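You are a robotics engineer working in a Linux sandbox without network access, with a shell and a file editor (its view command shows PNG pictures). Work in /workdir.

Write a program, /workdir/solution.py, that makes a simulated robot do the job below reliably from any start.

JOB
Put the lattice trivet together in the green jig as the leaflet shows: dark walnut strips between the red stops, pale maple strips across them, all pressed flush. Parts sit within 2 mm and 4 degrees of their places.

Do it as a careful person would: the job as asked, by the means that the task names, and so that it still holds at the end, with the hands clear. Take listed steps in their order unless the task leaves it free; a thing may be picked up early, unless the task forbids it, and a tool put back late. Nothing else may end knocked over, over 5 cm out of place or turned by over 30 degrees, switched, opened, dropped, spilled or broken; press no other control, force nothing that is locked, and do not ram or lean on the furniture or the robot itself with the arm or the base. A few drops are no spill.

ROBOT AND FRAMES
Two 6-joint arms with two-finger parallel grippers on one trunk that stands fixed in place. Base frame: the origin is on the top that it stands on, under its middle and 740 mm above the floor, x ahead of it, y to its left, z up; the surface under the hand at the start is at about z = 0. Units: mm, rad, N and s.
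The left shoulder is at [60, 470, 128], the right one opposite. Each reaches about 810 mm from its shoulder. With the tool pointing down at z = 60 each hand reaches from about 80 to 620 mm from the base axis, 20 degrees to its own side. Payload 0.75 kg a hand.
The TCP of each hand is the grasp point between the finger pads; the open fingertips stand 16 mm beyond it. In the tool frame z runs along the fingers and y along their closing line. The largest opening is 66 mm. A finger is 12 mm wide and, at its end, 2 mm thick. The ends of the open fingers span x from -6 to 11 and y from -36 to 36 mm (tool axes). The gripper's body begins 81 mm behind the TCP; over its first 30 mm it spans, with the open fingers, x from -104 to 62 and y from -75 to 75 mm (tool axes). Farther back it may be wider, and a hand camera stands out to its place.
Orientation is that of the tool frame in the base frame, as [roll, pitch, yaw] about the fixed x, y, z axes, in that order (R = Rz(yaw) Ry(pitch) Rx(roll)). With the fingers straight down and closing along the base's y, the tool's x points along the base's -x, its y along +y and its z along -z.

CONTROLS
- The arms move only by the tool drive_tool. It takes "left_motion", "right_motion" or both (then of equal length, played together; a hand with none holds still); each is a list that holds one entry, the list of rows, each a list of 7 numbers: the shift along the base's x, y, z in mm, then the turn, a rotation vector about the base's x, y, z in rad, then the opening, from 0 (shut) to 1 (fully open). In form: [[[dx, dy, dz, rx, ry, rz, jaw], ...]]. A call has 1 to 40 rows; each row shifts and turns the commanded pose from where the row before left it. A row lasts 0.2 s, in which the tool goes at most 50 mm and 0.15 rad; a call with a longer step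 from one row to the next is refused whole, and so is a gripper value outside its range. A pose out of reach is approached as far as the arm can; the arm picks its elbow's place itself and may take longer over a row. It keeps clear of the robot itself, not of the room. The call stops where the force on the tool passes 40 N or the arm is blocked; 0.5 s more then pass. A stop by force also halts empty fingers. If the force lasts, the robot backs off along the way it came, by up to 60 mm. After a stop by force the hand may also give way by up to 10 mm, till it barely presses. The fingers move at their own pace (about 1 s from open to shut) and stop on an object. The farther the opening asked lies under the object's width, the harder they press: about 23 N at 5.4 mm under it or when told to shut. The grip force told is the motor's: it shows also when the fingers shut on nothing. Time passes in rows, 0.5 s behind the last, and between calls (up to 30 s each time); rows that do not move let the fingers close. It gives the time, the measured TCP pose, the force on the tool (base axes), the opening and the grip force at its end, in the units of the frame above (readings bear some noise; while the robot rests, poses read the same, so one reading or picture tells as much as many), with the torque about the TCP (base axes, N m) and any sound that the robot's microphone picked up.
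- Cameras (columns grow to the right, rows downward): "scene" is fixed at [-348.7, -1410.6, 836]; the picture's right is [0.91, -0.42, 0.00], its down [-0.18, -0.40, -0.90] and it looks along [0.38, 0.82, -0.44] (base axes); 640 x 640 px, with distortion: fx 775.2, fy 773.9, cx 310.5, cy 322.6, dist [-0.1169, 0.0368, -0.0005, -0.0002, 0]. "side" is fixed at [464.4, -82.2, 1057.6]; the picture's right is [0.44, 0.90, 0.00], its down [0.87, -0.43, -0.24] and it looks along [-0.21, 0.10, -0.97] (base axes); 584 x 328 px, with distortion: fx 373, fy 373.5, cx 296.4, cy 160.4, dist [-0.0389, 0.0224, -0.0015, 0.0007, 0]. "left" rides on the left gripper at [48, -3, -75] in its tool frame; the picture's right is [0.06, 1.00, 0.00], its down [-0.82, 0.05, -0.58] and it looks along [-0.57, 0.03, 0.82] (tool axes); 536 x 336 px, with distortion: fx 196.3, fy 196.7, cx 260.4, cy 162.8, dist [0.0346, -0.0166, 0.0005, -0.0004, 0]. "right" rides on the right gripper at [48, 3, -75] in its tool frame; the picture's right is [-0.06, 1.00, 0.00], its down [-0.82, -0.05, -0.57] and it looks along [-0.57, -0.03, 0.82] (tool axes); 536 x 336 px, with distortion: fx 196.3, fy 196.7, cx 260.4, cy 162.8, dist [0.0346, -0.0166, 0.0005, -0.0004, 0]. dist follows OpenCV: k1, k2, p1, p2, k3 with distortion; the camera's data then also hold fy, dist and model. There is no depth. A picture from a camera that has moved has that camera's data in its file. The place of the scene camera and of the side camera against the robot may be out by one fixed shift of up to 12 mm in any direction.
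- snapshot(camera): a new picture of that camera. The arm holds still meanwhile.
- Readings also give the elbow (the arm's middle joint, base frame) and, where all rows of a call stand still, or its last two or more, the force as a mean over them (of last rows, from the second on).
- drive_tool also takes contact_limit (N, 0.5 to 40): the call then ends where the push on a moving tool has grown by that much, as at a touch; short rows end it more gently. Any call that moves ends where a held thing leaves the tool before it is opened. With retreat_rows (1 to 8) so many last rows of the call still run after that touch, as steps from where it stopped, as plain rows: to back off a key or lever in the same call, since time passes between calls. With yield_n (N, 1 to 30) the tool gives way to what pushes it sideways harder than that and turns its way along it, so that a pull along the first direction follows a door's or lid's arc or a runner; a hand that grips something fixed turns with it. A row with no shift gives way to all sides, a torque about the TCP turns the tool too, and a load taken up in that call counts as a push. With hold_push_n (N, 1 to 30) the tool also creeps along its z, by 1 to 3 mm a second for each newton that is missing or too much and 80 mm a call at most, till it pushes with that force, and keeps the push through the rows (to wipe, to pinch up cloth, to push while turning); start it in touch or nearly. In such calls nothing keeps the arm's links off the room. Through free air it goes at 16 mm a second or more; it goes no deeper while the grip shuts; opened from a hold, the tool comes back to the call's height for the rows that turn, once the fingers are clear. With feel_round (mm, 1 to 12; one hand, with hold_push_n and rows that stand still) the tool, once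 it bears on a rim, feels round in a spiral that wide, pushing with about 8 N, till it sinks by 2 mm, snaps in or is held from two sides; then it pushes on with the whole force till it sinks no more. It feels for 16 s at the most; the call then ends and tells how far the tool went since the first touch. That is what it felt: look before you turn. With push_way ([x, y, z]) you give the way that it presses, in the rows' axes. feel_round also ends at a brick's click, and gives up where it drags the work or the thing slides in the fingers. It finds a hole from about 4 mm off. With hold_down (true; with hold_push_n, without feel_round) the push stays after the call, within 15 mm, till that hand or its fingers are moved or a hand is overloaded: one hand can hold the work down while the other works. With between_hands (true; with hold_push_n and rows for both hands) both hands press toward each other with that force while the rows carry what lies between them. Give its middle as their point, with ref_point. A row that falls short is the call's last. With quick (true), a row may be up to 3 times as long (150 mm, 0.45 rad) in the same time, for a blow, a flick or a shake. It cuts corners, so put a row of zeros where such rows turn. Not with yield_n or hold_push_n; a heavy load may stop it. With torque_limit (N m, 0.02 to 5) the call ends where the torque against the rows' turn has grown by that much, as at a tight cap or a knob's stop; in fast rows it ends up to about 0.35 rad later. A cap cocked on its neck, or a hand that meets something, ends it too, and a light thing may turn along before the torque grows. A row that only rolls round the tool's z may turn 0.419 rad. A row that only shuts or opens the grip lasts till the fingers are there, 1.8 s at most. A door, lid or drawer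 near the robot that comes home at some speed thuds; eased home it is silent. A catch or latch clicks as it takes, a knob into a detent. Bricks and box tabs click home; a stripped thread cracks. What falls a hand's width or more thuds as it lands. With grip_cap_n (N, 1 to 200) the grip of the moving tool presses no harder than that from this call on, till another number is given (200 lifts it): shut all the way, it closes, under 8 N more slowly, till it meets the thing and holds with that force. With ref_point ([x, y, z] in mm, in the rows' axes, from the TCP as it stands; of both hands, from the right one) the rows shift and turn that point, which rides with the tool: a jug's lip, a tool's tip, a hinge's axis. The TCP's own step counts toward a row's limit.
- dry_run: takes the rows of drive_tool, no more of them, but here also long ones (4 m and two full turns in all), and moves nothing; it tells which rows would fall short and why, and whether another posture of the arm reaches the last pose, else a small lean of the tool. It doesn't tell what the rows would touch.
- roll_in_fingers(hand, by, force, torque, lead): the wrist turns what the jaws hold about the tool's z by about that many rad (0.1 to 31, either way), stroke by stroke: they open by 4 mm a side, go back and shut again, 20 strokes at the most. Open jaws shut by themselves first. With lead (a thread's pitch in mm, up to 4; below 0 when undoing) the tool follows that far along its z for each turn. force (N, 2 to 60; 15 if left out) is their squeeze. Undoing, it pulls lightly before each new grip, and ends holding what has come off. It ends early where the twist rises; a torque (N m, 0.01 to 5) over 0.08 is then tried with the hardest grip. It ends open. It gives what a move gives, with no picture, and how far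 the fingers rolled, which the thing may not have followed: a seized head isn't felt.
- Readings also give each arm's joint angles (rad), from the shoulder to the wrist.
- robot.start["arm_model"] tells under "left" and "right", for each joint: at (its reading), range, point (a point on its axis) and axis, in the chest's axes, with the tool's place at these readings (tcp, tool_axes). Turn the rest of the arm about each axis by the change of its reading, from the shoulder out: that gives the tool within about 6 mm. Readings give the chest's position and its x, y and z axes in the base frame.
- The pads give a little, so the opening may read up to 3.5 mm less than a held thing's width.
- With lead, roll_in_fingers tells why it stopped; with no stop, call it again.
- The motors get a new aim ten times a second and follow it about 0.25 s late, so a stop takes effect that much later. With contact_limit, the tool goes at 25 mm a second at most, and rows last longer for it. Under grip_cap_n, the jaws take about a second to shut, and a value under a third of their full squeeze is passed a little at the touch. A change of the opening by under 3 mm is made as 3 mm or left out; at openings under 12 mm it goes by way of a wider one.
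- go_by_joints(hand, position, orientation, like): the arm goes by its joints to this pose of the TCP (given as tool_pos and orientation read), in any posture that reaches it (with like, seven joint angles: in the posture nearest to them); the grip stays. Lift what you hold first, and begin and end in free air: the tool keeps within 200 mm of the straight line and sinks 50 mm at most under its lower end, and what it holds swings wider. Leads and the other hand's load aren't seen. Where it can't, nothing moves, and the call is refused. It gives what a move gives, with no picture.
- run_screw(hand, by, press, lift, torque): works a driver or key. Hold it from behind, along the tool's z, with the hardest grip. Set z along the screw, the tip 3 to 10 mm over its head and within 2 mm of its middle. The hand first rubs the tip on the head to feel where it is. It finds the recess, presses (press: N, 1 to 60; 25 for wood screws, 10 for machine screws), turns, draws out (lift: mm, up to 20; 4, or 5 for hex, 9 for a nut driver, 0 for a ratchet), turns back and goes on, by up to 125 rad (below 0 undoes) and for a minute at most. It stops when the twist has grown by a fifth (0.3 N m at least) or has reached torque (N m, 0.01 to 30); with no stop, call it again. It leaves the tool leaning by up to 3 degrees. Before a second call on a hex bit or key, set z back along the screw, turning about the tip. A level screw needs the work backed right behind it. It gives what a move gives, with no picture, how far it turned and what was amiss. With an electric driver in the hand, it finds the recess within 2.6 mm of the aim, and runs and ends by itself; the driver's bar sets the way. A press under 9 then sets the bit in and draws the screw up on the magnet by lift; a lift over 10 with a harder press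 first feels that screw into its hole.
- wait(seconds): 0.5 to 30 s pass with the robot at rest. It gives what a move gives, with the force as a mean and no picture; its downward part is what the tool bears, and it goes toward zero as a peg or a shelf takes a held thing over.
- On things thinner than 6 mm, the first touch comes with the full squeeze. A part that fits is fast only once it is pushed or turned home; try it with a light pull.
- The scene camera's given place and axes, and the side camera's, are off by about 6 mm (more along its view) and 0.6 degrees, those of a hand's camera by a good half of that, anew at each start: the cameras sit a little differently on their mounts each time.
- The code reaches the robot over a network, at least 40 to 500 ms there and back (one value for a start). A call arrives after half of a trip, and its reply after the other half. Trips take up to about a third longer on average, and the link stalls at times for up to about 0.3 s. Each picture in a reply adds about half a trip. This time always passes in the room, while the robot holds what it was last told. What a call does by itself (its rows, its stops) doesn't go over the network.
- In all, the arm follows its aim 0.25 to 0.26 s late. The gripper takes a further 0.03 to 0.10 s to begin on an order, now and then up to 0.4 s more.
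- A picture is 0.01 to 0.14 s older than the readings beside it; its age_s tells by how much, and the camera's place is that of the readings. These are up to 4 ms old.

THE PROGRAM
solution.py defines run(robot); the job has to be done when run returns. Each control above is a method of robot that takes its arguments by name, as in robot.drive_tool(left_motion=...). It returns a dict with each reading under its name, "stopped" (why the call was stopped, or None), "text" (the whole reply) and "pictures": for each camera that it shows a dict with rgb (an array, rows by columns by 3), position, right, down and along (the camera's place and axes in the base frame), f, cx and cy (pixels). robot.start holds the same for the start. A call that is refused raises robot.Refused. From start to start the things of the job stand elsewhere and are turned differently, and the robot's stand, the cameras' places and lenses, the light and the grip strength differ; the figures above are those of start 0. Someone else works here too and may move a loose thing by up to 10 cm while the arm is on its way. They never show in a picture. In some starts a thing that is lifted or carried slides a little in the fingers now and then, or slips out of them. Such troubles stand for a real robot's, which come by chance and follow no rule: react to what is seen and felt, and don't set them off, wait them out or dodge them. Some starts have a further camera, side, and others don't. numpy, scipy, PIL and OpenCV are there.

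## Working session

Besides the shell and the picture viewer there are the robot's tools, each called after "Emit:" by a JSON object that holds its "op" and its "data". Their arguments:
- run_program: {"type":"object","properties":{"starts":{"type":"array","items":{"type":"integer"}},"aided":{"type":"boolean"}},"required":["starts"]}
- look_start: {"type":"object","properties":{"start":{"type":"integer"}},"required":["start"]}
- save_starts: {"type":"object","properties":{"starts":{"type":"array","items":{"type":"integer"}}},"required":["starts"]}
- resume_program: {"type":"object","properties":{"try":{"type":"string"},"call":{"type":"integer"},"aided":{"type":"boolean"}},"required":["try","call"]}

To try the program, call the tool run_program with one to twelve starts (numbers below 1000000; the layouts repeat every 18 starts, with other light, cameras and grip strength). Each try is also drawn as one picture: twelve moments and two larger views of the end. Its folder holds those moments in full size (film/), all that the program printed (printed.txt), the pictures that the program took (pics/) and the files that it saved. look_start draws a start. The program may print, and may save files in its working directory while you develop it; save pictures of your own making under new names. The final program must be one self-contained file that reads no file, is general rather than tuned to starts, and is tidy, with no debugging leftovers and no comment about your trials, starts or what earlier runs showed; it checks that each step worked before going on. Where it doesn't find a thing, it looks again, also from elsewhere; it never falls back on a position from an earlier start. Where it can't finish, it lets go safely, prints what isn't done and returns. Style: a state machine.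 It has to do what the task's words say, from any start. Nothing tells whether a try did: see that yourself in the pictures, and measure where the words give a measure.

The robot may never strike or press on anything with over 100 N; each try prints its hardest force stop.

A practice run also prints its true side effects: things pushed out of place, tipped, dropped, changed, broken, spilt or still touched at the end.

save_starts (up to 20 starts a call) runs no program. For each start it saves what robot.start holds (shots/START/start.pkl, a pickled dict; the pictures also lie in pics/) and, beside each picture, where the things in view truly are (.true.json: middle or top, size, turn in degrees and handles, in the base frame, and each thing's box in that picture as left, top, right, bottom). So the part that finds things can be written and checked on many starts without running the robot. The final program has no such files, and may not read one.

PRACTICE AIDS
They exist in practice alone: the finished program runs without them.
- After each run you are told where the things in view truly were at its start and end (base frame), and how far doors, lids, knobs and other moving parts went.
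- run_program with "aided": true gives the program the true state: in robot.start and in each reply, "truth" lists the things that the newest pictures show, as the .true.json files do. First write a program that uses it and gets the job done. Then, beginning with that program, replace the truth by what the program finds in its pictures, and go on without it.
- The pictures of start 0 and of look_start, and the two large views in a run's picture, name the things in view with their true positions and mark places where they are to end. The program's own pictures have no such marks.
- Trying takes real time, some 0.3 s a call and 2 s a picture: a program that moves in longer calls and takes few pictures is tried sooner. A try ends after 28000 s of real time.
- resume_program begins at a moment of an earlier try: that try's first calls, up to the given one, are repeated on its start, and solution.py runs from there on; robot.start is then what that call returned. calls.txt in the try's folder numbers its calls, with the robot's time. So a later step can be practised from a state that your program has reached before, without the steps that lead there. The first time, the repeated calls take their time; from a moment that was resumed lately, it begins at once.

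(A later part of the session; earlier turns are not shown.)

```bash
cd /workdir/dev; cat p5.py; cat dbg.py; cat util.py t12.py crop.py
```

```text
# ---------------------------------------------------------------- planning

CARRY_HEIGHT = 45.0
GRIP_OPENING = 28.0
# Grips as (distance from the strip's middle, lean, cost).  The first of each keeps both
# ends in the camera's view and puts the fingers between two crossing strips.
GRIPS = {LONG: [(63, 0, 0), (63, 10 * DEG, 1), (63, 20 * DEG, 2.5), (63, -12 * DEG, 2), (21, 0, 6)],
         SHORT: [(21, 0, 0), (21, 10 * DEG, 1), (21, 20 * DEG, 2.5), (21, -12 * DEG, 2), (-21, 0, 6)]}
GRIPPER_CORNERS = np.array(box_corners((-104, 70), (-75, 75), (-81,)))


@dataclass
class Move:
    """One arm takes a strip from start to goal; hold is the tool's pose in the strip's frame."""
    cost: float
    arm: Arm
    strip: Strip
    start: np.ndarray
    goal: np.ndarray
    hold: np.ndarray
    slot: Slot = None


def meets_leaflet(jig, tool):
    """Whether the gripper's body comes near the leaflet, which leans back behind the jig."""
    x, y, z = apply(inverse(jig) @ tool, GRIPPER_CORNERS).T
    return bool(((x > PLATE_HALF + 12 + 0.35 * z) & (abs(y) < 250)).any())


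def effort(arm, tool, jig):
    """How awkward a low pose of the tool is for an arm; infinite where it won't do."""
    stretch, twist = arm.stretch(raised(tool, CARRY_HEIGHT)), abs(arm.twist(tool)) / DEG
    out = np.linalg.norm(tool[:2, 3] - arm.shoulder[:2])
    if stretch > REACH or twist > 160 or out < 130 or meets_leaflet(jig, tool):
        return np.inf
    return max(0, stretch - 530) / 12 + max(0, twist - 90) / 25 + max(0, 220 - out) / 20


def moves(arms, strip, goal, jig, slot=None):
    """All ways in which one of the arms can take a strip to a goal."""
    start = level(*strip.pose[:3, 3], heading(strip.pose))
    found = []
    for arm, (along, lean, cost) in itertools.product(arms, GRIPS[strip.length]):
        hold = fingers_at(frame((-along, 0, -1)), lean)
        starts, goals = ([(effort(arm, pose @ hold, jig), pose) for pose in (end, end @ HALF_TURN)]
                         for end in (start, goal))
        for (first, a), (second, b) in itertools.product(starts, goals):
            if first + second < np.inf:
                found.append(Move(cost + first + 1.5 * second, arm, strip, a, b, hold, slot))
    return found


def carry_stages(move, jig):
    """The strip's poses on its way: up, away from the leaflet, across while it turns, and over its goal."""
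    stages = []
    for end in (move.start, move.goal):
        high = end.copy()
        high[2, 3] = CARRY_HEIGHT + HEIGHT / 2
        x = apply(inverse(jig), high[:3, 3])[0]
        excess = x + move.strip.length / 2 - PLATE_HALF + 8
        turns = abs(wrap(heading(move.start) - heading(move.goal))) > 20 * DEG
        back = frame(-excess * jig[:3, 0]) @ high
        stages.append([high, back] if excess > 0 and (turns or end is move.start) else [high])
    return stages[0] + stages[1][::-1]


# ---------------------------------------------------------------- the job

class State(Enum):
    CALIBRATE = auto()
    SURVEY = auto()
    PLAN = auto()
    GRIP = auto()
    CARRY = auto()
    SET_ASIDE = auto()
    SEAT = auto()
    PRESS = auto()
    CHECK = auto()
    INSPECT = auto()
    RECOVER = auto()
    GIVE_UP = auto()
    DONE = auto()


class Job:
    """The state machine.  Each state is a method that returns the next state."""

    def __init__(self, robot):
        self.robot = robot
        self.arms = [Arm(robot, "left"), Arm(robot, "right")]
        self.bench = Bench(self.arms)
        self.active = None
        self.move = None
        self.held = None
        self.views = []
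        self.setbacks = 0

    def run(self):
        state = State.CALIBRATE
        while state is not State.DONE:
            DEBUG.state(self, state)  #DBG
            try:
                state = getattr(self, state.name.lower())()
            except (Stopped, self.robot.Refused) as trouble:
                print(f"{state.name}: {trouble}")
                state = State.RECOVER if state is not State.RECOVER else State.DONE

    # -------- helpers

    def rest_pose(self, arm):
        return fingers_at(level(*(arm.shoulder[:2] + (220, -20 * arm.side)), 170, 0))

    def use(self, arm):
        """Makes room for an arm: the other one goes to its rest."""
        if self.active not in (None, arm):
            self.travel(self.active, self.rest_pose(self.active))
        self.active = arm

    def travel(self, arm, goal):
        """Takes an empty hand to a pose, keeping above everything on the bench."""
        start = arm.pose
        stages = [arm.within_reach(raised(pose, 85 - pose[2, 3])) for pose in (start, goal) if pose[2, 3] < 80]
        if start[2, 3] < 60:
            stages.insert(0, raised(start, 65 - start[2, 3]))
        arm.go(*stages, goal, speed=42)

    def view_pose(self, arm, point, height, yaw, lean):
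        """A pose of the tool whose camera has a point on the bench in view between the fingers."""
        back = (0.65 + 1.4 * lean) * (height + 15) * 0.7
        return arm.within_reach(fingers_at(level(*point[:2], height, yaw) @ frame((-back, 0, 0)), lean))

    def watch(self, shift=(3, 0.6, 1.2), turn=(0.7, 2.5, 0.6)):
        """Looks at the held strip and the jig; returns the strip where it is now, or None."""
        arm, bench = self.move.arm, self.bench
        picture, camera = bench.look(arm, self.held)
        pose = arm.pose @ self.held.pose
        doubt = spread(pose, shift, turn, apply(arm.pose, TIP))
        strip = track(picture, camera, self.held.at(pose, doubt), bench.fixed() + bench.loose)
        DEBUG.show(picture, camera, [strip], "held", pose)  #DBG
        DEBUG.note("inhand", gap(inverse(arm.pose) @ strip.pose, self.held.pose) * [1, 1, 1, 57, 57, 57])  #DBG
        if strip.support < 0.55:
            return None
        self.held = strip.at(inverse(arm.pose) @ strip.pose)
        return strip

    def bring(self, pose, speed=8.0, free=True):
        """Takes the held strip to a pose."""
        self.move.arm.go(pose @ inverse(self.held.pose), speed=speed, free=free)

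    def is_holding(self):
        return WIDTH - 4 < self.move.arm.width < WIDTH + 2

    def felt_miss(self, goal):
        """Where the held strip's ends lie from those of a goal pose, by the arm's readings."""
        return self.held.at(self.move.arm.pose @ self.held.pose).miss(goal)

    def line_up(self, pose):
        """Approaches a pose of the held strip again and again, till it is met closely."""
        for _ in range(6):
            self.move.arm.approach(pose @ inverse(self.held.pose))
            DEBUG.note("hover", self.felt_miss(pose).ravel())  #DBG
            if (abs(self.felt_miss(pose)) < (0.9, 0.7, 2)).all():
                break

    def let_go(self):
        arm = self.move.arm
        arm.push(0, 0)
        arm.set_opening(GRIP_OPENING)
        self.held = None
        arm.go(raised(arm.pose, 40), speed=12)

    def open_slots(self):
        """The empty slots of the first step that isn't finished."""
        for step in STEPS:
            slots = [slot for slot in step if slot not in self.bench.filled]
            if slots:
                return slots
        return []

    def setback(self, text, state):
        print(text)
        self.setbacks += 1
        return state if self.setbacks < 6 else State.GIVE_UP

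    # -------- states

    def calibrate(self):
        """Finds each camera's mount and the jig, and from views of the jig the joints' offsets."""
        bench = self.bench
        for arm in self.arms:
            picture = Picture(self.robot.start["pictures"][arm.hand])
            arm.mount = find_mount(picture, arm.read_mount, arm.width)
            picture.hide_fingers(arm.mount, arm.width)
            bench.sight_jig(arm, picture)
        for arm in self.arms:
            arm.jump(self.rest_pose(arm))
        for arm in self.arms[::-1]:
            self.use(arm)
            for yaw, height, lean in ((45, 150, -10), (90, 90, 0), (0, 70, 0), (50, 70, 10)):
                yaw = -arm.side * yaw * DEG
                middle = bench.jig[:3, 3] + (-20, 20 * arm.side, 0)
                self.travel(arm, self.view_pose(arm, middle, height, yaw, lean * DEG))
                picture = arm.picture()
                seen = bench.sight_jig(arm, picture)
                DEBUG.note("calib", arm.hand, seen, arm.offsets / DEG, bench.jig[:3, 3], heading(bench.jig) / DEG)  #DBG
            for x, y in ((0, 230), (0, 380)):
                self.survey_at(arm, apply(bench.jig, (x, y * arm.side, 0)))
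        return State.PLAN

    def survey_at(self, arm, point):
        self.use(arm)
        arm.set_opening(FULL_OPENING)
        self.travel(arm, self.view_pose(arm, point, 215, 0, -15 * DEG))
        picture, camera = self.bench.look(arm)
        for wood in (WALNUT, MAPLE):
            self.bench.spot(picture, camera, wood, point, 280)

    def survey(self):
        """Looks at the next place where a missing strip may lie."""
        if not self.views:
            if self.setback("A strip is missing; searching the bench.", State.SURVEY) is State.GIVE_UP:
                return State.GIVE_UP
            side = 1 if self.open_slots()[0].wood == WALNUT else -1
            self.views = [(x, y * side) for x, y in ((-70, 200), (-70, 300), (30, 300), (-70, 420), (30, 480), (-200, 0))]
        point = apply(self.bench.jig, (*self.views.pop(0), 0))
        self.survey_at(min(self.arms, key=lambda arm: np.linalg.norm(arm.shoulder - point)), point)
        return State.PLAN

    def plan(self):
        """Chooses a strip, a slot and an arm, or else a place where the other arm can take over."""
        bench, slots = self.bench, self.open_slots()
        if not slots:
            return State.INSPECT
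        strips = [s for s in bench.loose if (s.wood, s.length) == (slots[0].wood, slots[0].length)]
        direct = [move for strip, slot in itertools.product(strips, slots)
                  for move in moves(self.arms, strip, slot.strip(bench.jig).pose, bench.jig, slot)]
        options = direct
        if min((move.cost for move in direct), default=np.inf) > 7:
            options = direct + self.relays(strips, slots)
        for move in sorted(options, key=lambda move: move.cost + (move.arm is not self.active))[:12]:
            self.use(move.arm)
            tools = [pose @ move.hold for pose in (raised(move.start, CARRY_HEIGHT), move.start,
                                                   *carry_stages(move, bench.jig), move.goal)]
            if move.arm.can_follow(move.arm.route(tools, 60, inverse(move.hold))):
                self.move, self.views = move, []
                DEBUG.note("move", move.arm.hand, move.cost, str(move.slot), move.start[:3, 3], heading(move.start) / DEG, move.goal[:3, 3], heading(move.goal) / DEG, move.hold[:3, 3])  #DBG
                return State.GRIP
        return State.SURVEY

    def relays(self, strips, slots):
        """Moves to a free place on the bench from which the strip can go straight into the jig."""
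        bench, found = self.bench, []
        for strip in strips:
            places = [(x, y, 90) for x in (-160, -200) for y in (-60, 0, 60)]
            places += [(x, y, 0) for x in (-60, 0) for y in (-160, 160)]
            for x, y, yaw in places:
                parked = strip.at(bench.jig @ level(x, y, HEIGHT / 2 - PLATE_TOP, yaw * DEG))
                if any(other is not strip and other.distance(parked.line()).min() < 42 for other in bench.loose):
                    continue
                onward = min((move.cost for slot in slots for move in
                              moves(self.arms, parked, slot.strip(bench.jig).pose, bench.jig)), default=np.inf)
                if onward < np.inf:
                    for move in moves(self.arms, strip, parked.pose, bench.jig):
                        move.cost += onward + 7
                        found.append(move)
        return found

    def grip(self):
        """Looks at the strip from above and from close by, and takes it if it is still there."""
        move, bench = self.move, self.bench
        arm, strip = move.arm, move.strip.at(move.start)
        bench.loose.remove(move.strip)
        arm.set_opening(FULL_OPENING)
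        self.travel(arm, arm.within_reach(drawn_back(strip.pose @ move.hold, 80, 20)))
        for doubt in (5, 2.5, 2, 2):
            picture, camera = bench.look(arm)
            fitted = refit(picture, camera, strip.at(strip.pose, spread(strip.pose, (doubt, doubt, 2.5), (0.5, 0.8, 2))),
                           bench.fixed() + bench.loose)
            DEBUG.show(picture, camera, [fitted], "grip")  #DBG
            if not fitted.is_clear():
                self.survey_at(arm, strip.pose[:3, 3])
                return self.setback("The strip is no longer where it was.", State.PLAN)
            strip = strip.at(level(*fitted.pose[:3, 3], heading(fitted.pose)))
            tool = strip.pose @ move.hold
            off = gap(tool, arm.pose)
            DEBUG.note("grip", fitted.pose[:3, 3], off * [1, 1, 1, 57, 57, 57])  #DBG
            if (abs(off[:3] @ tool[:3, :3]) < (4, 4, 35)).all():
                break
            arm.set_opening(GRIP_OPENING)
            arm.go(drawn_back(tool, 24), speed=20)
        arm.go(tool, speed=8)
        arm.set_opening(0)
        DEBUG.note("width", arm.width, gap(tool, arm.pose) * [1, 1, 1, 57, 57, 57])  #DBG
        if not self.is_holding():
            self.let_go()
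            bench.loose.append(strip)
            return self.setback("The fingers did not close on the strip.", State.PLAN)
        self.held = strip.at(inverse(move.hold))
        move.start = strip.pose
        return State.CARRY

    def carry(self):
        move = self.move
        arm = move.arm
        now = arm.pose @ self.held.pose
        move.start = level(*now[:3, 3], heading(now))
        first, *stages = (pose @ inverse(self.held.pose) for pose in carry_stages(move, self.bench.jig))
        arm.go(first, speed=15)
        arm.go(*stages, speed=28, about=self.held.pose)
        if not self.is_holding():
            return self.setback("The strip has left the hand.", State.RECOVER)
        return State.SEAT if move.slot else State.SET_ASIDE

    def set_aside(self):
        """Puts the strip down on the bench."""
        arm, goal = self.move.arm, self.move.goal
        self.bring(raised(goal, 8), speed=15)
        self.bring(raised(goal, -1), speed=5, free=False)
        arm.push(2, 4)
        self.bench.loose.append(self.held.at(goal))
        self.let_go()
        return State.PLAN

    def seat(self):
        """Lines the strip up over its slot by sight, lowers it, and looks whether it has gone in."""
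        move = self.move
        arm, goal = move.arm, move.goal
        walnut = move.slot.wood == WALNUT
        hover = 10 if walnut else 24
        for _ in range(8):
            # A little aside from the slot, no edge of the jig lies close behind the strip's end.
            self.bring(raised(goal, hover + 5) @ frame((6, 0, 0)), speed=15)
            if self.watch() is None:
                return self.setback("The strip is not in the hand as it was.", State.RECOVER)
            self.line_up(raised(goal, hover))
            for height in (0,) if walnut else (14, 5):
                self.bring(raised(goal, height), speed=6, free=False)
                DEBUG.note("level", height, self.felt_miss(goal).ravel(), "F", arm.force)  #DBG
                if self.felt_miss(goal)[0, 2] > height + 4:
                    break
            arm.push(4, 8, 8)
            DEBUG.note("pushed", self.felt_miss(goal).ravel(), "F", arm.force)  #DBG
            if not walnut and self.felt_miss(goal)[0, 2] < 6:
                for force in (12, 18):
                    arm.push(force / 2, force, force)
                    DEBUG.note("pushed", self.felt_miss(goal).ravel(), "F", arm.force)  #DBG
            strip = self.watch((0.2, 0.1, 0.3), (0.1, 1.5, 0.1))
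            if strip is not None:
                DEBUG.note("down", move.slot.wood, strip.miss(goal).ravel(), "F", arm.force)  #DBG
            if strip is not None and (strip.miss(goal)[:, 2] < (1.8 if walnut else (2.5, 5))).all():
                self.let_go()
                return State.CHECK
            arm.go(raised(arm.pose, hover - self.felt_miss(goal)[:, 2].min()), speed=10)
        return State.GIVE_UP

    def check(self):
        """Looks whether the strip has stayed in its slot now that it is let go."""
        move, bench = self.move, self.bench
        picture, camera = bench.look(move.arm)
        strip = bench.measure(picture, camera, move.slot)
        if strip is not None:
            DEBUG.note("check", move.slot.wood, strip.miss(move.goal).ravel())  #DBG
        bench.filled.append(move.slot)
        self.setbacks = 0
        return State.PLAN

    def inspect(self):
        bench = self.bench
        for arm, yaw in ((self.arms[1], 0), (self.arms[1], 60), (self.arms[0], -60)):
            self.use(arm)
            arm.set_opening(FULL_OPENING)
            self.travel(arm, self.view_pose(arm, bench.jig[:3, 3], 100, yaw * DEG, 0))
            picture, camera = bench.look(arm)
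            for slot in bench.filled:
                strip = bench.measure(picture, camera, slot)
                DEBUG.note("inspect", str(slot), None if strip is None else strip.miss(slot.strip(bench.jig).pose).ravel())  #DBG
        self.travel(self.active, self.rest_pose(self.active))
        print("done")
        return State.DONE

    def recover(self):
        """After a stop or a loss: lifts the hand, then carries on with the strip or looks for it."""
        arm = self.active
        DEBUG.note("RECOVER", arm.hand, arm.width, arm.pose[:3, 3], arm.force)  #DBG
        if self.held and self.is_holding():
            arm.go(raised(arm.pose, 25), speed=12, free=False)
            arm.jump(arm.pose)
            return self.setback("Going on with the strip.", State.CARRY)
        place = (arm.pose @ self.held.pose if self.held else arm.pose)[:3, 3]
        self.held = None
        arm.go(raised(arm.pose, 50), speed=12, free=False)
        arm.jump(arm.pose)
        self.survey_at(arm, place)
        return self.setback("Going on without a strip.", State.PLAN)

    def give_up(self):
        print("not done")
        return State.DONE


def run(robot):
    Job(robot).run()


_print, _log = print, open("log.txt", "w")
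def print(*a, loud=True):
    _print(*a, file=_log, flush=True)
    if loud and not str(a[0]).startswith((" ", "==")): _print(*a)


class DEBUG:
    n = 0
    dump = True
    robot = None
    reply = None
    np.set_printoptions(precision=1, suppress=True, linewidth=220)

    def state(job, state):
        if DEBUG.robot is None:
            DEBUG.robot = job.robot
            for name in ("drive_tool", "snapshot"):
                def wrapped(_f=getattr(job.robot, name), _n=name, **k):
                    r = _f(**k); DEBUG.calls += 1
                    if _n == "snapshot": DEBUG.reply = r; DEBUG.n += 1
                    else:
                        DEBUG.time = r["time"]
                        for line in r["text"].split("\n"):
                            if "sound" in line or "heard" in line: print("      SOUND", line)
                    return r
                setattr(job.robot, name, wrapped)
        print(f"== {state.name} t={DEBUG.time} pic={DEBUG.n}")
    time = 0
    calls = 0

    def note(*a):
        print("  ", *[round(float(x), 1) if isinstance(x, (float, np.floating)) else x for x in a])

    def look(bench, arm, picture, camera, bodies, blockers):
        import pickle, copy
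        DEBUG.bodies, DEBUG.blockers, DEBUG.arm = bodies, blockers, arm
        print("      look", DEBUG.n, arm.hand, [(b.shown, round(b.support, 2)) for b in bodies if b.shown > 15], "err", arm.error * [1, 1, 1, 57, 57, 57])

    def show(picture, camera, strips, tag, prior=None):
        import pickle, os
        truth = (DEBUG.reply or {}).get("truth") or []
        for s in strips:
            t = min((t for t in truth if WOOD_NAMES[s.wood] in t["name"]), key=lambda t: np.linalg.norm(t["centre"] - s.pose[:3, 3]), default=None)
            print("      ", tag, WOOD_NAMES[s.wood], s.length, s.pose[:3, 3], round(heading(s.pose) / DEG, 1), "sup", round(s.support, 2), s.shown, [int(e) for e in s.ends],
                  "" if t is None else f"truth {t['size'][0]} {t['centre']} {t['yaw']} tilt {t.get('tilt')} {t.get('foot_top_z')}")
        pack = lambda b: (getattr(b, "wood", None), getattr(b, "length", None), b.pose)
        pickle.dump(dict(data=DEBUG.reply["pictures"], free=np.packbits(picture.free), camera=camera, strips=[pack(s) for s in strips], bodies=[pack(b) for b in DEBUG.bodies],
                         blockers=[pack(b) for b in DEBUG.blockers], prior=prior, truth=truth, tool=DEBUG.arm.pose), open(f"d{DEBUG.n:03d}{tag}.pkl", "wb")) if DEBUG.dump else None
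        im = cv2.resize(picture.rgb[:, :, ::-1].astype(np.uint8), None, fx=2, fy=2, interpolation=cv2.INTER_CUBIC)
        allb = [*[b for b in DEBUG.bodies if not (tag.startswith('slot') and b.shape is strips[0].shape and np.linalg.norm(b.pose[:3, 3] - strips[0].pose[:3, 3]) < 15)], *strips]
        for b in allb:
            i, px, n, kk, w = visible_edges(picture, camera, b, allb)
            if not len(i): continue
            t, f = picture.find_edges(px, n, kk, 2.5); ok = f & (np.linalg.norm(t - px, axis=1) < 1.3)
            for p, o in zip(px, ok): cv2.circle(im, tuple(np.rint((p + .5) * 2 - .5).astype(int)), 1, ((255, 80, 0) if b not in strips else (0, 255, 0)) if o else (0, 0, 255), -1)
        im = np.ascontiguousarray(im[::-1, ::-1]); cv2.putText(im, f"{DEBUG.n} {tag}", (10, 30), 0, 1, (0, 255, 255), 2)
        cv2.imwrite(f"v{DEBUG.n:03d}{tag}.jpg", im, [1, 80])
import pickle, time, sys, os
_d=os.path.dirname(os.path.abspath(__file__))
for f in ('p1','p2','p3','p4','p5'):
    if os.path.exists(f'{_d}/{f}.py'): exec(compile(open(f'{_d}/{f}.py').read(),f'{_d}/{f}.py','exec'),globals())
np.set_printoptions(precision=2,suppress=True,linewidth=200)
def rpose(r,h): return frame(r[h+'_tool_pos'],Rotation.from_euler('xyz',r[h+'_orientation']).as_matrix())
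def draw(pic,cam,bodies,k=2,blockers=()):
    im=cv2.resize(pic.rgb[:,:,::-1].astype(np.uint8),None,fx=k,fy=k,interpolation=cv2.INTER_CUBIC)
    m=cv2.resize(pic.free,None,fx=k,fy=k,interpolation=cv2.INTER_NEAREST)==0; im[m]=im[m]*0.7+np.array([60,0,0])
    for b in bodies:
        i,px,n,kk,w=visible_edges(pic,cam,b,[*bodies,*blockers])
        if not len(i): continue
        t,f=pic.find_edges(px,n,kk,2.5); ok=f&(np.linalg.norm(t-px,axis=1)<1)
        for p,o in zip(px,ok): cv2.circle(im,tuple(np.rint((p+.5)*k-.5).astype(int)),1 if k>1 else 0,(255,80,0) if o else (0,0,255),-1)
    return np.ascontiguousarray(im[::-1,::-1])
def sheet(ims,n,name):
    ims=list(ims); ims+=[ims[0]*0]*(-len(ims)%n); cv2.imwrite(name,np.vstack([np.hstack(ims[i:i+n]) for i in range(0,len(ims),n)]))
class DEBUG:
    look=show=staticmethod(lambda *a,**k:None)
exec(open('/workdir/dev/util.py').read().replace("os.path.dirname(os.path.abspath(__file__))","'/workdir/dev'"))
import glob
def load(f):
    d=pickle.load(open(f,'rb')); p=Picture(next(iter(d['data'].values())))
    p.free=np.unpackbits(d['free'])[:p.free.size].reshape(p.free.shape)
    un=lambda t: Body(JIG,t[2]) if t[0] is None else Strip(*t)
    for k in ('strips','bodies','blockers'): d[k]=[un(t) for t in d[k]]
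    d['pic']=p; return d
if __name__=='__main__':
  ims=[]
  for run,ns in (('013_start20',(46,50,51,55,56,86,88)),('013_start29',(49,50,51,56,57,89,90))):
    for n in ns:
        d=load(glob.glob(f'/workdir/runs/{run}/d{n:03d}*.pkl')[0]); s=d['strips'][0]
        rel=inverse(d['camera'])@s.pose
        t=min((t for t in d['truth'] if 'maple' in t['name']),key=lambda t:np.linalg.norm(t['centre']-s.pose[:3,3]))
        c=np.mean([t['centre'] for t in d['truth'] if 'long walnut' in t['name']],0)
        out=[]
        for tracked in (False,True):
            B=[b if b.shape is JIG else b.at(b.pose,None,tracked) for b in d['bodies']]
            cam,cov=fit(d['pic'],d['camera'],spread(d['tool'],2.5,0.7),B,(7,5,3,2.5),d['blockers'])
            p=(cam@rel)[:3,3]-B[0].pose[:3,3]-(0,0,9)
            print(run,n,tracked,p,'truth',t['centre']-c,'sd',np.sqrt(np.diag(cov))[:3],[(b.shown,round(b.support,2)) for b in B])
            if n in (55,56) and run[-1]=='0': ims.append(draw(d['pic'],cam,B,2,d['blockers']))
  sheet(ims[:2],2,'/workdir/tmp/a.png')
import cv2,numpy as np,glob,sys
d=sys.argv[1]; ns=sys.argv[2].split(','); x0,x1=(int(v) for v in sys.argv[3].split(':')) if len(sys.argv)>3 else (400,700)
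ims=[cv2.imread(glob.glob(f'/workdir/runs/{d}/v{int(n):03d}*.jpg')[0])[:,x0:x1] for n in ns]
per=max(1,2150//(x1-x0)); per=min(per,len(ims)); ims+=[ims[0]*0]*(-len(ims)%per)
for im,n in zip(ims,ns): cv2.putText(im,n,(5,25),0,0.9,(0,255,255),2)
cv2.imwrite('/workdir/tmp/a.png',np.vstack([np.hstack(ims[i:i+per]) for i in range(0,len(ims),per)]))
```

```bash
cd /workdir/runs; ls; ls 014_start20 | head -20; cat 014_start20/log.txt | cut -c1-190 | grep -v '^      look' | tail -120
```

```text
002_start0
003_start0
004_start0
005_start20
005_start22
005_start26
005_start29
006_start0
006_start22
006_start26
006_start29
007_start0
007_start26
008_start20
008_start29
009_start20
009_start29
010_start20
010_start29
011_start20
012_start20
012_start29
013_start20
013_start29
014_start20
014_start29
014_start36
014_start37
014_start39
014_start41
calls.txt
d005spot.pkl
d006spot.pkl
d011spot.pkl
d012spot.pkl
d013grip.pkl
d014grip.pkl
d015held.pkl
d016held.pkl
d017slot3+0.pkl
d018grip.pkl
d019grip.pkl
d020spot.pkl
d021grip.pkl
d022grip.pkl
d023held.pkl
d024held.pkl
d025held.pkl
d026held.pkl
d027slot3-1.pkl
   grip [224.  280.9   9.7] [ -2.    0.3 -23.8   0.4   0.2  -0.2]
   width 13.2 [ 0.2 -0.7  0.8  0.1  0.  -0.2]
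== CARRY t=143.8 pic=22
== SEAT t=151.6 pic=22
       held walnut 208.0 [231.8 -27.5  35.2] -90.0 sup 0.78 172 [1, 1] truth 208.0 [230.0, -26.0, 36.0] -90.0 tilt 3 [22.0, 49.0]
   inhand [ 0.2 -0.3  2.  -0.1  2.3  0.3]
   hover [-1.6 -0.  -5.6 -1.7  2.5 -7.4]
   hover [ 0.1 -0.3 -1.8  0.1  0.2 -1.8]
   level 0 [0.9 0.  3.6 0.9 0.1 4.5] F [-0.5 -1.7  2.3]
   pushed [-0.9 -0.1  1.6 -0.9 -0.5  1.6] F [ 1.1 -2.9  4.7]
       held walnut 208.0 [230.3 -21.2  22.7] -89.7 sup 0.86 142 [0, 1] truth 208.0 [229.0, -20.0, 23.0] -90.0 tilt 0 [13.0, 33.0]
   inhand [ 0.1 -0.  -0.3 -0.  -0.3 -0. ]
   down 3 [-0.4 -0.2  1.2 -0.4  0.2  2.3] F [ 1.1 -2.9  4.7]
       held walnut 208.0 [229.7 -28.4  37.4] -89.8 sup 0.94 173 [1, 0] truth 208.0 [228.0, -27.0, 38.0] -90.0 tilt 0 [28.0, 47.0]
   inhand [-0.1 -0.  -0.   0.2 -0.1  0. ]
   hover [ 1.2 -0.3  3.1  1.2 -0.6  4.2]
   hover [ 1.1 -0.7  1.7  1.1 -0.1  2.2]
   hover [ 0.4 -0.6  1.   0.4 -1.1  1.1]
   hover [-0.8 -0.9  0.5 -0.8 -1.3  0.1]
   hover [ 0.3 -0.4 -0.4  0.3 -0.6 -0.3]
   level 0 [-0.5 -0.4  0.2 -0.5 -0.7  0.3] F [-1.   0.4  2.9]
   pushed [-0.4 -0.4 -0.5 -0.4 -0.8 -0.4] F [ 1.5 -3.3  9.5]
       held walnut 208.0 [230.2 -21.8  20.6] -89.8 sup 0.85 141 [0, 1] truth 208.0 [229.0, -20.0, 21.0] -90.0 tilt 0 [12.0, 30.0]
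   inhand [ 0.1  0.  -0.1 -0.  -0.1 -0. ]
   down 3 [ 0.2 -0.1 -0.7  0.2 -0.1 -0. ] F [ 1.5 -3.3  9.5]
== CHECK t=187.8 pic=26
       slot3-1 walnut 208.0 [230.2 -21.6  20.6] 90.1 sup 0.81 174 [1, 0] truth 208.0 [229.0, -20.0, 21.0] -90.0 tilt 0 [12.0, 30.0]
   check 3 [-0.1  0.2 -0.4 -0.1 -0.3 -0.5]
== PLAN t=187.8 pic=27
== SURVEY t=187.8 pic=27
A strip is missing; searching the bench.
       spot walnut 208.0 [189.9 136.5   6.5] 10.4 sup 0.98 196 [1, 1] truth 208.0 [188.0, 138.0, 9.0] 10.0 tilt 0 [0.0, 18.0]
       spot walnut 124.0 [213.4 196.5   7.1] 1.8 sup 1.0 132 [1, 1] truth 124.0 [212.0, 198.0, 9.0] 1.0 tilt 0 [0.0, 18.0]
== PLAN t=195.7 pic=28
   move left 0.0 long walnut strip in row +1 [189.9 136.5   6.5] 10.4 [314.2 -21.3  21. ] -89.8 [-60.    0.   15.5]
== GRIP t=195.7 pic=28
       grip walnut 208.0 [189.6 136.    7.2] 10.5 sup 0.95 198 [1, 1] truth 208.0 [188.0, 138.0, 9.0] 10.0 tilt 0 [0.0, 18.0]
   grip [189.6 136.    7.2] [ 18.3   3.1 -78.7  -0.6   0.6  -0.2]
       grip walnut 208.0 [189.8 136.3   8.2] 10.2 sup 0.93 183 [1, 1] truth 208.0 [188.0, 138.0, 9.0] 10.0 tilt 0 [0.0, 18.0]
   grip [189.8 136.3   8.2] [ -0.3  -0.3 -23.2   0.2   0.1   0.1]
   width 13.2 [-0.4  1.4  0.8  0.1 -0.  -0.1]
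== CARRY t=208.7 pic=30
== SEAT t=217.7 pic=30
       held walnut 208.0 [313.9 -29.9  39.7] -89.4 sup 0.91 169 [1, 1] truth 208.0 [313.0, -29.0, 40.0] -89.0 tilt 0 [31.0, 49.0]
   inhand [ 0.5  0.2 -0.7 -0.2 -0.1 -0.1]
   hover [-0.6  0.2 -1.7 -0.6 -0.3 -3.1]
   hover [-0.5  1.  -0.2 -0.5  0.7 -0.6]
   hover [1.4 0.7 1.  1.4 0.8 0.8]
   hover [ 0.7 -0.5  0.6  0.7  0.   0.6]
   level 0 [1.5 0.1 0.9 1.5 0.2 1.6] F [ 1.2 -1.5  3.9]
   pushed [0.9 0.1 0.  0.9 0.2 0.7] F [-1.6  5.3  6.8]
       held walnut 208.0 [314.2 -22.6  22.8] -89.8 sup 0.84 144 [0, 1] truth 208.0 [313.0, -21.0, 23.0] -90.0 tilt 1 [12.0, 35.0]
   inhand [ 0.1 -0.2 -1.4  0.  -1.1  0.1]
   down 3 [ 1.3  0.  -0.3  1.3 -0.1  3.9] F [-1.6  5.3  6.8]
       held walnut 208.0 [315.7 -27.7  35.4] -89.7 sup 0.81 173 [1, 0] truth 208.0 [315.0, -26.0, 36.0] -90.0 tilt 0 [26.0, 45.0]
   inhand [-0.  -0.  -0.1  0.  -0.2  0.1]
   hover [0.9 0.2 0.7 0.9 0.6 1.3]
   hover [ 1.  -0.9  0.6  1.  -0.4  1. ]
   hover [-0.7 -1.1 -0.9 -0.7 -1.  -1.8]
   hover [-0.4 -0.9  0.6 -0.4 -0.5  0.6]
   hover [-0.3 -0.6  0.4 -0.3  0.   0.8]
   level 0 [ 0.6 -0.1  2.   0.6  0.5  3. ] F [-0.5 -1.   4.2]
   pushed [ 0.2 -0.3  0.1  0.2  0.2  1.1] F [0.6 0.7 6.8]
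       held walnut 208.0 [314.  -21.9  22.3] -89.7 sup 0.78 142 [0, 1] truth 208.0 [313.0, -21.0, 23.0] -90.0 tilt 1 [12.0, 34.0]
   inhand [ 0.1 -0.1 -0.9  0.  -0.8  0. ]
   down 3 [ 0.6 -0.4 -0.4  0.6 -0.   3. ] F [0.6 0.7 6.8]
       held walnut 208.0 [314.6 -28.1  36.9] -89.6 sup 0.81 172 [1, 1] truth 208.0 [313.0, -27.0, 37.0] -90.0 tilt 0 [27.0, 47.0]
   inhand [-0.1 -0.  -0.1  0.3 -0.1  0. ]
   hover [0.5 0.4 0.5 0.5 0.7 1.1]
   level 0 [-0.2 -0.   1.3 -0.2  0.2  1.9] F [0.4 1.  3.6]
   pushed [-0.3 -0.4  0.1 -0.3 -0.2  0.3] F [-0.3 -1.   8.3]
       held walnut 208.0 [314.  -21.6  22. ] -89.7 sup 0.79 143 [0, 1] truth 208.0 [313.0, -20.0, 21.0] -90.0 tilt 0 [12.0, 31.0]
   inhand [ 0.  -0.  -0.9  0.  -0.8  0. ]
   down 3 [ 0.3 -0.3 -0.3  0.3 -0.2  2.4] F [-0.3 -1.   8.3]
       held walnut 208.0 [314.  -27.7  34. ] -89.7 sup 0.83 176 [1, 1] truth 208.0 [313.0, -26.0, 34.0] -90.0 tilt 1 [24.0, 44.0]
   inhand [ 0.  -0.1  0.7  0.2  0.8  0. ]
   hover [ 0.6  0.  -0.2  0.6 -0.  -0.6]
   level 0 [ 0.4 -0.2  0.6  0.4 -0.1  0.9] F [0.1 0.2 3.9]
   pushed [ 0.3 -0.3  0.2  0.3 -0.2  0.5] F [ 0.2  0.  11.6]
       held walnut 208.0 [314.  -21.9  22.3] -89.8 sup 0.8 142 [0, 1] truth 208.0 [313.0, -21.0, 23.0] -90.0 tilt 1 [12.0, 34.0]
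   inhand [ 0.1 -0.1 -1.1 -0.  -0.9  0.1]
   down 3 [ 0.6 -0.2 -0.3  0.6 -0.3  3. ] F [ 0.2  0.  11.6]
       held walnut 208.0 [314.6 -27.6  35.7] -89.5 sup 0.82 174 [1, 1] truth 208.0 [313.0, -26.0, 36.0] -90.0 tilt 0 [27.0, 45.0]
   inhand [ 0.   0.   0.1 -0.1  0.   0. ]
   hover [ 0.1  0.  -1.1  0.1 -0.3 -2.1]
   hover [ 0.2 -0.1  0.5  0.2 -0.   1.4]
   level 0 [ 0.1 -0.3  0.7  0.1 -0.8  2. ] F [ 1.3 -1.5  3.7]
   pushed [-0.  -0.4 -0.2 -0.  -0.9  1.1] F [ 2.4 -2.  11.5]
       held walnut 208.0 [313.8 -21.8  22.4] -89.8 sup 0.8 144 [0, 1] truth 208.0 [313.0, -21.0, 23.0] -90.0 tilt 1 [12.0, 34.0]
   inhand [ 0.1 -0.  -0.7  0.  -0.7  0. ]
   down 3 [ 0.5 -0.5 -0.4  0.5 -0.5  3.1] F [ 2.4 -2.  11.5]
       held walnut 208.0 [314.3 -27.7  36.1] -89.6 sup 0.83 163 [1, 1] truth 208.0 [313.0, -27.0, 36.0] -90.0 tilt 0 [27.0, 46.0]
   inhand [-0.   0.  -0.  -0.2 -0.1 -0. ]
   hover [ 0.1 -0.8 -0.1  0.1 -0.1 -0.8]
   hover [ 1.  -0.5  0.4  1.   0.2  1. ]
   hover [ 0.4 -0.6 -0.2  0.4 -1.  -0. ]
   hover [ 0.5 -0.1  0.3  0.4 -0.5  0.9]
   level 0 [-0.1 -0.   1.3 -0.1 -0.8  2.3] F [ 0.9 -1.   3.6]
   pushed [-0.3 -0.3  0.1 -0.3 -0.8  1.3] F [ 0.5  0.4 10. ]
       held walnut 208.0 [313.6 -21.4  22.3] -89.9 sup 0.81 144 [0, 1] truth 208.0 [313.0, -20.0, 23.0] -90.0 tilt 1 [12.0, 34.0]
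   inhand [ 0.2 -0.1 -0.7 -0.  -0.6  0.1]
   down 3 [ 0.1 -0.4 -0.4  0.1 -0.8  2.9] F [ 0.5  0.4 10. ]
       held walnut 208.0 [315.  -27.9  35.3] -89.7 sup 0.84 166 [1, 1] truth 208.0 [314.0, -27.0, 36.0] -90.0 tilt 1 [25.0, 46.0]
   inhand [-0.2  0.1  0.9 -0.   0.9 -0. ]
   hover [-0.  -0.6  0.6 -0.  -0.5 -0.1]
   level 0 [ 0.7 -0.1  0.4  0.7 -0.1  0.5] F [ 1.4 -2.4  4.5]
   pushed [ 0.6 -0.2  0.2  0.6 -0.3  0.3] F [ 0.3  1.3 10.7]
       held walnut 208.0 [314.1 -22.2  22.8] -89.7 sup 0.8 146 [0, 1] truth 208.0 [313.0, -21.0, 23.0] -90.0 tilt 1 [12.0, 34.0]
   inhand [ 0.3  0.  -1.3  0.  -1.1 -0. ]
   down 3 [ 0.9 -0.3 -0.2  0.8 -0.1  3.8] F [ 0.3  1.3 10.7]
       held walnut 208.0 [315.  -28.4  36.5] -89.6 sup 0.82 165 [1, 1] truth 208.0 [314.0, -27.0, 37.0] -90.0 tilt 0 [28.0, 46.0]
   inhand [-0.2  0.1  0.1 -0.1 -0.  -0. ]
   hover [ 0.3 -0.1  1.1  0.3  0.6  0.8]
   level 0 [ 0.2 -0.4  0.9  0.2  0.2  1.1] F [ 2.1 -0.2  3.5]
   pushed [ 0.3 -0.3  0.2  0.3  0.3  0.4] F [ 0.9 -1.2 11.3]
       held walnut 208.0 [314.1 -22.3  22.5] -89.6 sup 0.84 147 [0, 0] truth 208.0 [313.0, -21.0, 23.0] -90.0 tilt 1 [12.0, 34.0]
   inhand [ 0.1 -0.  -1.  -0.  -0.7  0. ]
   down 3 [ 1.  -0.6  0.1  1.   0.2  2.9] F [ 0.9 -1.2 11.3]
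== GIVE_UP t=325.8 pic=46
not done
```

```bash
cd /workdir/runs; echo ---36; cat 014_start36/log.txt | cut -c1-170 | tail -32; echo ---37; grep -n 'spot maple' 014_start37/log.txt | cut -c1-170 | head -20;  cat 014_start37/log.txt | cut -c1-170 | tail -22
```

```text
---36
== GRIP t=211.8 pic=38
      look 39 left [(26, 1.0)] err [0. 0. 0. 0. 0. 0.]
       grip walnut 124.0 [353.4 352.5   8.3] -9.8 sup 0.98 100 [0, 1] truth 124.0 [354.0, 354.0, 9.0] -9.0 tilt 0 [0.0, 18.0]
      look 40 left [(177, 0.99), (40, 0.93), (23, 1.0), (31, 0.88)] err [ 0.  -2.5 -0.1 -0.   0.2 -0.1]
       spot walnut 124.0 [351.1 352.6   8. ] -9.5 sup 0.99 132 [1, 1] truth 124.0 [354.0, 354.0, 9.0] -9.0 tilt 0 [0.0, 18.0]
The strip is no longer where it was.
== PLAN t=217.8 pic=40
   move left 8.3 short walnut strip in row +2 [351.1 352.6   8. ] -9.5 [450.5 -21.5  21. ] -90.1 [-23.8   0.   15.5]
== GRIP t=217.8 pic=40
      look 41 left [(23, 1.0)] err [0. 0. 0. 0. 0. 0.]
       grip walnut 124.0 [351.7 352.4   9.9] -9.8 sup 0.95 98 [0, 1] truth 124.0 [354.0, 354.0, 9.0] -9.0 tilt 0 [0.0, 18.0]
      look 42 left [(174, 0.99), (41, 0.91), (21, 0.95), (34, 0.89)] err [-0.1 -2.3 -0.2 -0.   0.2 -0.1]
       spot walnut 124.0 [350.9 352.5   7.9] -9.4 sup 1.0 132 [1, 1] truth 124.0 [354.0, 354.0, 9.0] -9.0 tilt 0 [0.0, 18.0]
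The strip is no longer where it was.
== PLAN t=223.8 pic=42
   move left 8.3 short walnut strip in row +2 [350.9 352.5   7.9] -9.4 [450.5 -21.5  21. ] -90.1 [-23.8   0.   15.5]
== GRIP t=223.8 pic=42
      look 43 left [(28, 1.0)] err [0. 0. 0. 0. 0. 0.]
       grip walnut 124.0 [351.7 352.4  10. ] -9.9 sup 0.95 98 [0, 1] truth 124.0 [354.0, 354.0, 9.0] -9.0 tilt 0 [0.0, 18.0]
      look 44 left [(173, 0.99), (41, 0.95), (19, 0.95), (34, 0.97)] err [-0.4 -2.7  0.6  0.1  0.1 -0.1]
       spot walnut 124.0 [351.  352.5   8.3] -9.4 sup 1.0 132 [1, 1] truth 124.0 [354.0, 354.0, 9.0] -9.0 tilt 0 [0.0, 18.0]
The strip is no longer where it was.
== PLAN t=230.1 pic=44
   move left 8.3 short walnut strip in row +2 [351.  352.5   8.3] -9.4 [450.5 -21.5  21. ] -90.1 [-23.8   0.   15.5]
== GRIP t=230.1 pic=44
      look 45 left [(26, 1.0)] err [0. 0. 0. 0. 0. 0.]
       grip walnut 124.0 [352.  352.7   9.1] -9.8 sup 0.98 97 [0, 1] truth 124.0 [354.0, 354.0, 9.0] -9.0 tilt 0 [0.0, 18.0]
      look 46 left [(173, 0.99), (40, 0.95), (20, 0.95), (31, 0.88)] err [-0.  -2.5 -0.5 -0.1  0.1 -0.1]
       spot walnut 124.0 [351.2 352.4   7.9] -9.5 sup 1.0 132 [1, 1] truth 124.0 [354.0, 354.0, 9.0] -9.0 tilt 0 [0.0, 18.0]
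The strip is no longer where it was.
== GIVE_UP t=236.5 pic=46
not done
---37
7:       spot maple 208.0 [ 372.3 -288.9    6.6] 0.3 sup 1.0 176 [1, 1] truth 208.0 [371.0, -288.0, 9.0] 0.0 tilt 0 [0.0, 18.0]
8:       spot maple 208.0 [ 360.  -321.4    6.4] 0.3 sup 1.0 176 [1, 1] truth 208.0 [359.0, -321.0, 9.0] 0.0 tilt 0 [0.0, 18.0]
9:       spot maple 124.0 [ 427.4 -187.6    8.4] -11.2 sup 1.0 108 [1, 1] truth 124.0 [427.0, -186.0, 9.0] -11.0 tilt 0 [0.0, 18.0]
10:       spot maple 124.0 [ 269.4 -394.1    6.8] 4.6 sup 1.0 108 [1, 1] truth 124.0 [268.0, -394.0, 9.0] 4.0 tilt 0 [0.0, 18.0]
12:       spot maple 208.0 [ 359.7 -322.2    6.8] 0.4 sup 0.99 171 [1, 1] truth 208.0 [359.0, -321.0, 9.0] 0.0 tilt 0 [0.0, 18.0]
13:       spot maple 124.0 [ 269.  -395.1    7.8] 4.4 sup 1.0 108 [1, 1] truth 124.0 [268.0, -394.0, 9.0] 4.0 tilt 0 [0.0, 18.0]
14:       spot maple 208.0 [ 371.9 -289.5    7.4] 0.4 sup 1.0 97 [1, 1] truth 208.0 [371.0, -288.0, 9.0] 0.0 tilt 0 [0.0, 18.0]
233:       spot maple 124.0 [ 428.8 -189.2    9. ] -11.3 sup 1.0 108 [1, 1] truth 124.0 [427.0, -186.0, 9.0] -11.0 tilt 0 [0.0, 18.0]
238:       spot maple 124.0 [ 270.5 -395.9    7.5] 4.3 sup 1.0 108 [1, 1] truth 124.0 [268.0, -394.0, 9.0] 4.0 tilt 0 [0.0, 18.0]
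245:       spot maple 124.0 [ 269.5 -396.5    6.9] 4.1 sup 1.0 108 [1, 1] truth 124.0 [268.0, -394.0, 9.0] 4.0 tilt 0 [0.0, 18.0]
256:       spot maple 124.0 [ 429.1 -189.4    8.6] -11.5 sup 1.0 108 [1, 1] truth 124.0 [427.0, -186.0, 9.0] -11.0 tilt 0 [0.0, 18.0]
261:       spot maple 124.0 [ 270.6 -395.9    7.2] 4.3 sup 1.0 108 [1, 1] truth 124.0 [268.0, -394.0, 9.0] 4.0 tilt 0 [0.0, 18.0]
268:       spot maple 124.0 [ 269.6 -396.7    7. ] 4.3 sup 1.0 108 [1, 1] truth 124.0 [268.0, -394.0, 9.0] 4.0 tilt 0 [0.0, 18.0]
279:       spot maple 124.0 [ 428.7 -189.4    8.7] -11.6 sup 1.0 108 [1, 1] truth 124.0 [427.0, -186.0, 9.0] -11.0 tilt 0 [0.0, 18.0]
284:       spot maple 124.0 [ 270.5 -396.4    7.4] 4.3 sup 1.0 108 [1, 1] truth 124.0 [268.0, -394.0, 9.0] 4.0 tilt 0 [0.0, 18.0]
291:       spot maple 124.0 [ 269.4 -396.9    7.1] 4.1 sup 1.0 108 [1, 1] truth 124.0 [268.0, -394.0, 9.0] 4.0 tilt 0 [0.0, 18.0]
302:       spot maple 124.0 [ 429.  -189.5    8.6] -11.3 sup 1.0 108 [1, 1] truth 124.0 [427.0, -186.0, 9.0] -11.0 tilt 0 [0.0, 18.0]
307:       spot maple 124.0 [ 270.5 -396.7    8. ] 4.3 sup 1.0 108 [1, 1] truth 124.0 [268.0, -394.0, 9.0] 4.0 tilt 0 [0.0, 18.0]
314:       spot maple 124.0 [ 269.7 -396.9    7.2] 4.2 sup 1.0 108 [1, 1] truth 124.0 [268.0, -394.0, 9.0] 4.0 tilt 0 [0.0, 18.0]
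325:       spot maple 124.0 [ 428.6 -189.4    9.1] -11.3 sup 1.0 108 [1, 1] truth 124.0 [427.0, -186.0, 9.0] -11.0 tilt 0 [0.0, 18.0]
== SURVEY t=387.0 pic=72
      look 73 right [(192, 0.98), (55, 0.71), (49, 0.79), (21, 1.0), (25, 1.0)] err [ 1.3  1.1  1.   0.1 -0.   0. ]
       spot walnut 124.0 [ 268.  -382.7    8.5] 4.4 sup 0.79 125 [1, 1] truth 124.0 [287.0, -20.0, 21.0] -90.0 tilt 0 [12.0, 30.0]
       spot maple 124.0 [ 270.5 -396.4    7.6] 4.3 sup 1.0 108 [1, 1] truth 124.0 [268.0, -394.0, 9.0] 4.0 tilt 0 [0.0, 18.0]
== PLAN t=390.2 pic=73
== SURVEY t=390.2 pic=73
      look 74 right [(309, 0.98), (120, 0.83), (65, 0.94), (65, 0.92), (33, 0.97), (50, 1.0), (55, 1.0)] err [ 1.5  2.4  2.7  0.   0.  -0. ]
== PLAN t=393.1 pic=74
== SURVEY t=393.1 pic=74
      look 75 right [(116, 0.94), (35, 0.68)] err [ 1.2  0.5  0.4  0.4 -0.3 -0.1]
       spot maple 124.0 [ 270.  -396.9    7.2] 4.2 sup 1.0 108 [1, 1] truth 124.0 [268.0, -394.0, 9.0] 4.0 tilt 0 [0.0, 18.0]
== PLAN t=396.1 pic=75
== SURVEY t=396.1 pic=75
      look 76 right [(133, 0.92)] err [ 1.2  1.6  1.2  0.4 -0.2 -0.2]
== PLAN t=399.6 pic=76
== SURVEY t=399.6 pic=76
      look 77 right [(533, 0.98), (89, 0.95), (89, 0.91), (91, 0.95), (44, 0.73), (50, 0.98), (63, 1.0), (115, 1.0)] err [ 0.   0.  -1.2 -0.3 -0.   0.1]
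== PLAN t=405.9 pic=77
== SURVEY t=405.9 pic=77
A strip is missing; searching the bench.
== GIVE_UP t=405.9 pic=77
not done
```

```bash
cd /workdir/runs; grep -n -B14 -A16 'left the tool' 014_start39/log.txt | cut -c1-190 | head -60; grep -n -B6 -A6 'left the tool' 014_start20/log.txt | cut -c1-190
```

```text
28-       grip walnut 208.0 [365.7  34.2   7.9] -0.1 sup 0.91 198 [1, 1] truth 208.0 [366.0, 39.0, 9.0] 0.0 tilt 0 [0.0, 18.0]
29-   grip [365.7  34.2   7.9] [ 33.3   3.  -71.9   0.3  -0.8   0.2]
30-      look 14 right [(240, 0.75)] err [ 3.   2.1  0.8 -0.6  0.5 -1.1]
31-       grip walnut 208.0 [366.4  35.1   8.1] -1.0 sup 0.91 179 [1, 1] truth 208.0 [366.0, 39.0, 9.0] 0.0 tilt 0 [0.0, 18.0]
32-   grip [366.4  35.1   8.1] [  3.    0.1 -22.4   0.8   0.1   0.1]
33-   width 12.9 [ 0.7 -1.6 -0.1 -0.  -0.2 -0. ]
34-== CARRY t=68.3 pic=14
35-== SEAT t=75.8 pic=14
36-      look 15 right [(305, 0.95)] err [-0.2  0.2  0.5 -0.2  0.2  0.1]
37-       held walnut 208.0 [ 366.1 -120.4   34.7] 90.8 sup 0.87 141 [1, 0] truth 208.0 [368.0, -116.0, 34.0] 91.0 tilt 1 [25.0, 44.0]
38-   inhand [-1.4 -0.5 -0.2  0.3 -1.3  0.4]
39-   hover [ 0.5 -0.5  0.3  0.5 -1.   0.6]
40-   hover [ 0.6 -0.1 -1.2  0.6  0.8 -0.9]
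41-   hover [ 0.3 -0.9  0.3  0.3 -1.4  0.6]
42:SEAT: stopped in row 7 (right hand): the held thing left the tool; the commanded pose is now the measured one
43-== RECOVER t=86.8 pic=15
44-   RECOVER right 0.0 [ 372.1 -187.7   50.6] [2.6 1.5 3.6]
45-      look 16 right [(1036, 0.93)] err [ 0.  -0.1  0.2  0.  -0.  -0. ]
46-       spot maple 124.0 [ 300.4 -352.4    7.3] 1.7 sup 1.0 108 [1, 1] truth 124.0 [302.0, -347.0, 9.0] 2.0 tilt 0 [0.0, 18.0]
47-Going on without a strip.
48-== PLAN t=96.4 pic=16
49-   move left 5.2 long walnut strip in row -1 [401.8 130.9   7. ] -1.4 [ 327.5 -125.1   21. ] -90.1 [-65.8   0.   15.5]
50-== GRIP t=101.2 pic=16
51-      look 17 left [(203, 0.83)] err [-2.4 -0.8 -1.5  0.4 -0.2  0.6]
52-       grip walnut 208.0 [400.7 131.    8.4] -0.9 sup 0.91 198 [1, 1] truth 208.0 [403.0, 137.0, 9.0] -1.0 tilt 0 [0.0, 18.0]
53-   grip [400.7 131.    8.4] [ 46.8   0.4 -58.5  -0.9   0.1   0.1]
54-      look 18 left [(75, 0.91)] err [-1.6 -1.1 -3.4 -0.5  0.1  0.4]
55-       grip walnut 208.0 [401.5 130.1   6.1] -1.1 sup 0.9 176 [1, 1] truth 208.0 [403.0, 137.0, 9.0] -1.0 tilt 0 [0.0, 18.0]
56-   grip [401.5 130.1   6.1] [  8.2   0.3 -23.3   0.6  -0.2  -0.2]
57-   width 13.3 [ 0.2  1.  -0.4  0.4 -0.1 -0.5]
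58-== CARRY t=111.8 pic=18
56-   grip [225.5 280.4  10.1] [  7.5  29.3 -82.    0.9   0.9   0.2]
57-      look 19 left [] err [0. 0. 0. 0. 0. 0.]
58-       grip walnut 208.0 [227.4 280.1  10. ] -0.6 sup 0.9 183 [1, 1] truth 208.0 [226.0, 282.0, 9.0] -1.0 tilt 0 [0.0, 18.0]
59-   grip [227.4 280.1  10. ] [  0.7   0.2 -23.2   0.2  -0.1  -0.3]
60-   width 12.9 [ 0.3  0.7 -0.7  0.  -0.2  0.4]
61-== CARRY t=120.0 pic=19
62:CARRY: stopped in row 6 (left hand): the held thing left the tool; the commanded pose is now the measured one
63-== RECOVER t=122.5 pic=19
64-   RECOVER left 0.0 [166.9 281.4  67.8] [-0.2  2.8 -0.2]
65-      look 20 left [(367, 0.95), (27, 0.96)] err [-0.9 -0.4 -2.  -0.3  0.1 -0.1]
66-       spot walnut 208.0 [223.7 281.5   6.4] -1.0 sup 1.0 186 [1, 1] truth 208.0 [223.0, 283.0, 9.0] -1.0 tilt 0 [0.0, 18.0]
67-       spot walnut 124.0 [304.8 322.7   7.2] 11.5 sup 1.0 132 [1, 1] truth 124.0 [304.0, 324.0, 9.0] 11.0 tilt 0 [0.0, 18.0]
68-       spot walnut 124.0 [213.5 196.7   7.6] 1.5 sup 1.0 107 [1, 1] truth 124.0 [212.0, 198.0, 9.0] 1.0 tilt 0 [0.0, 18.0]
```

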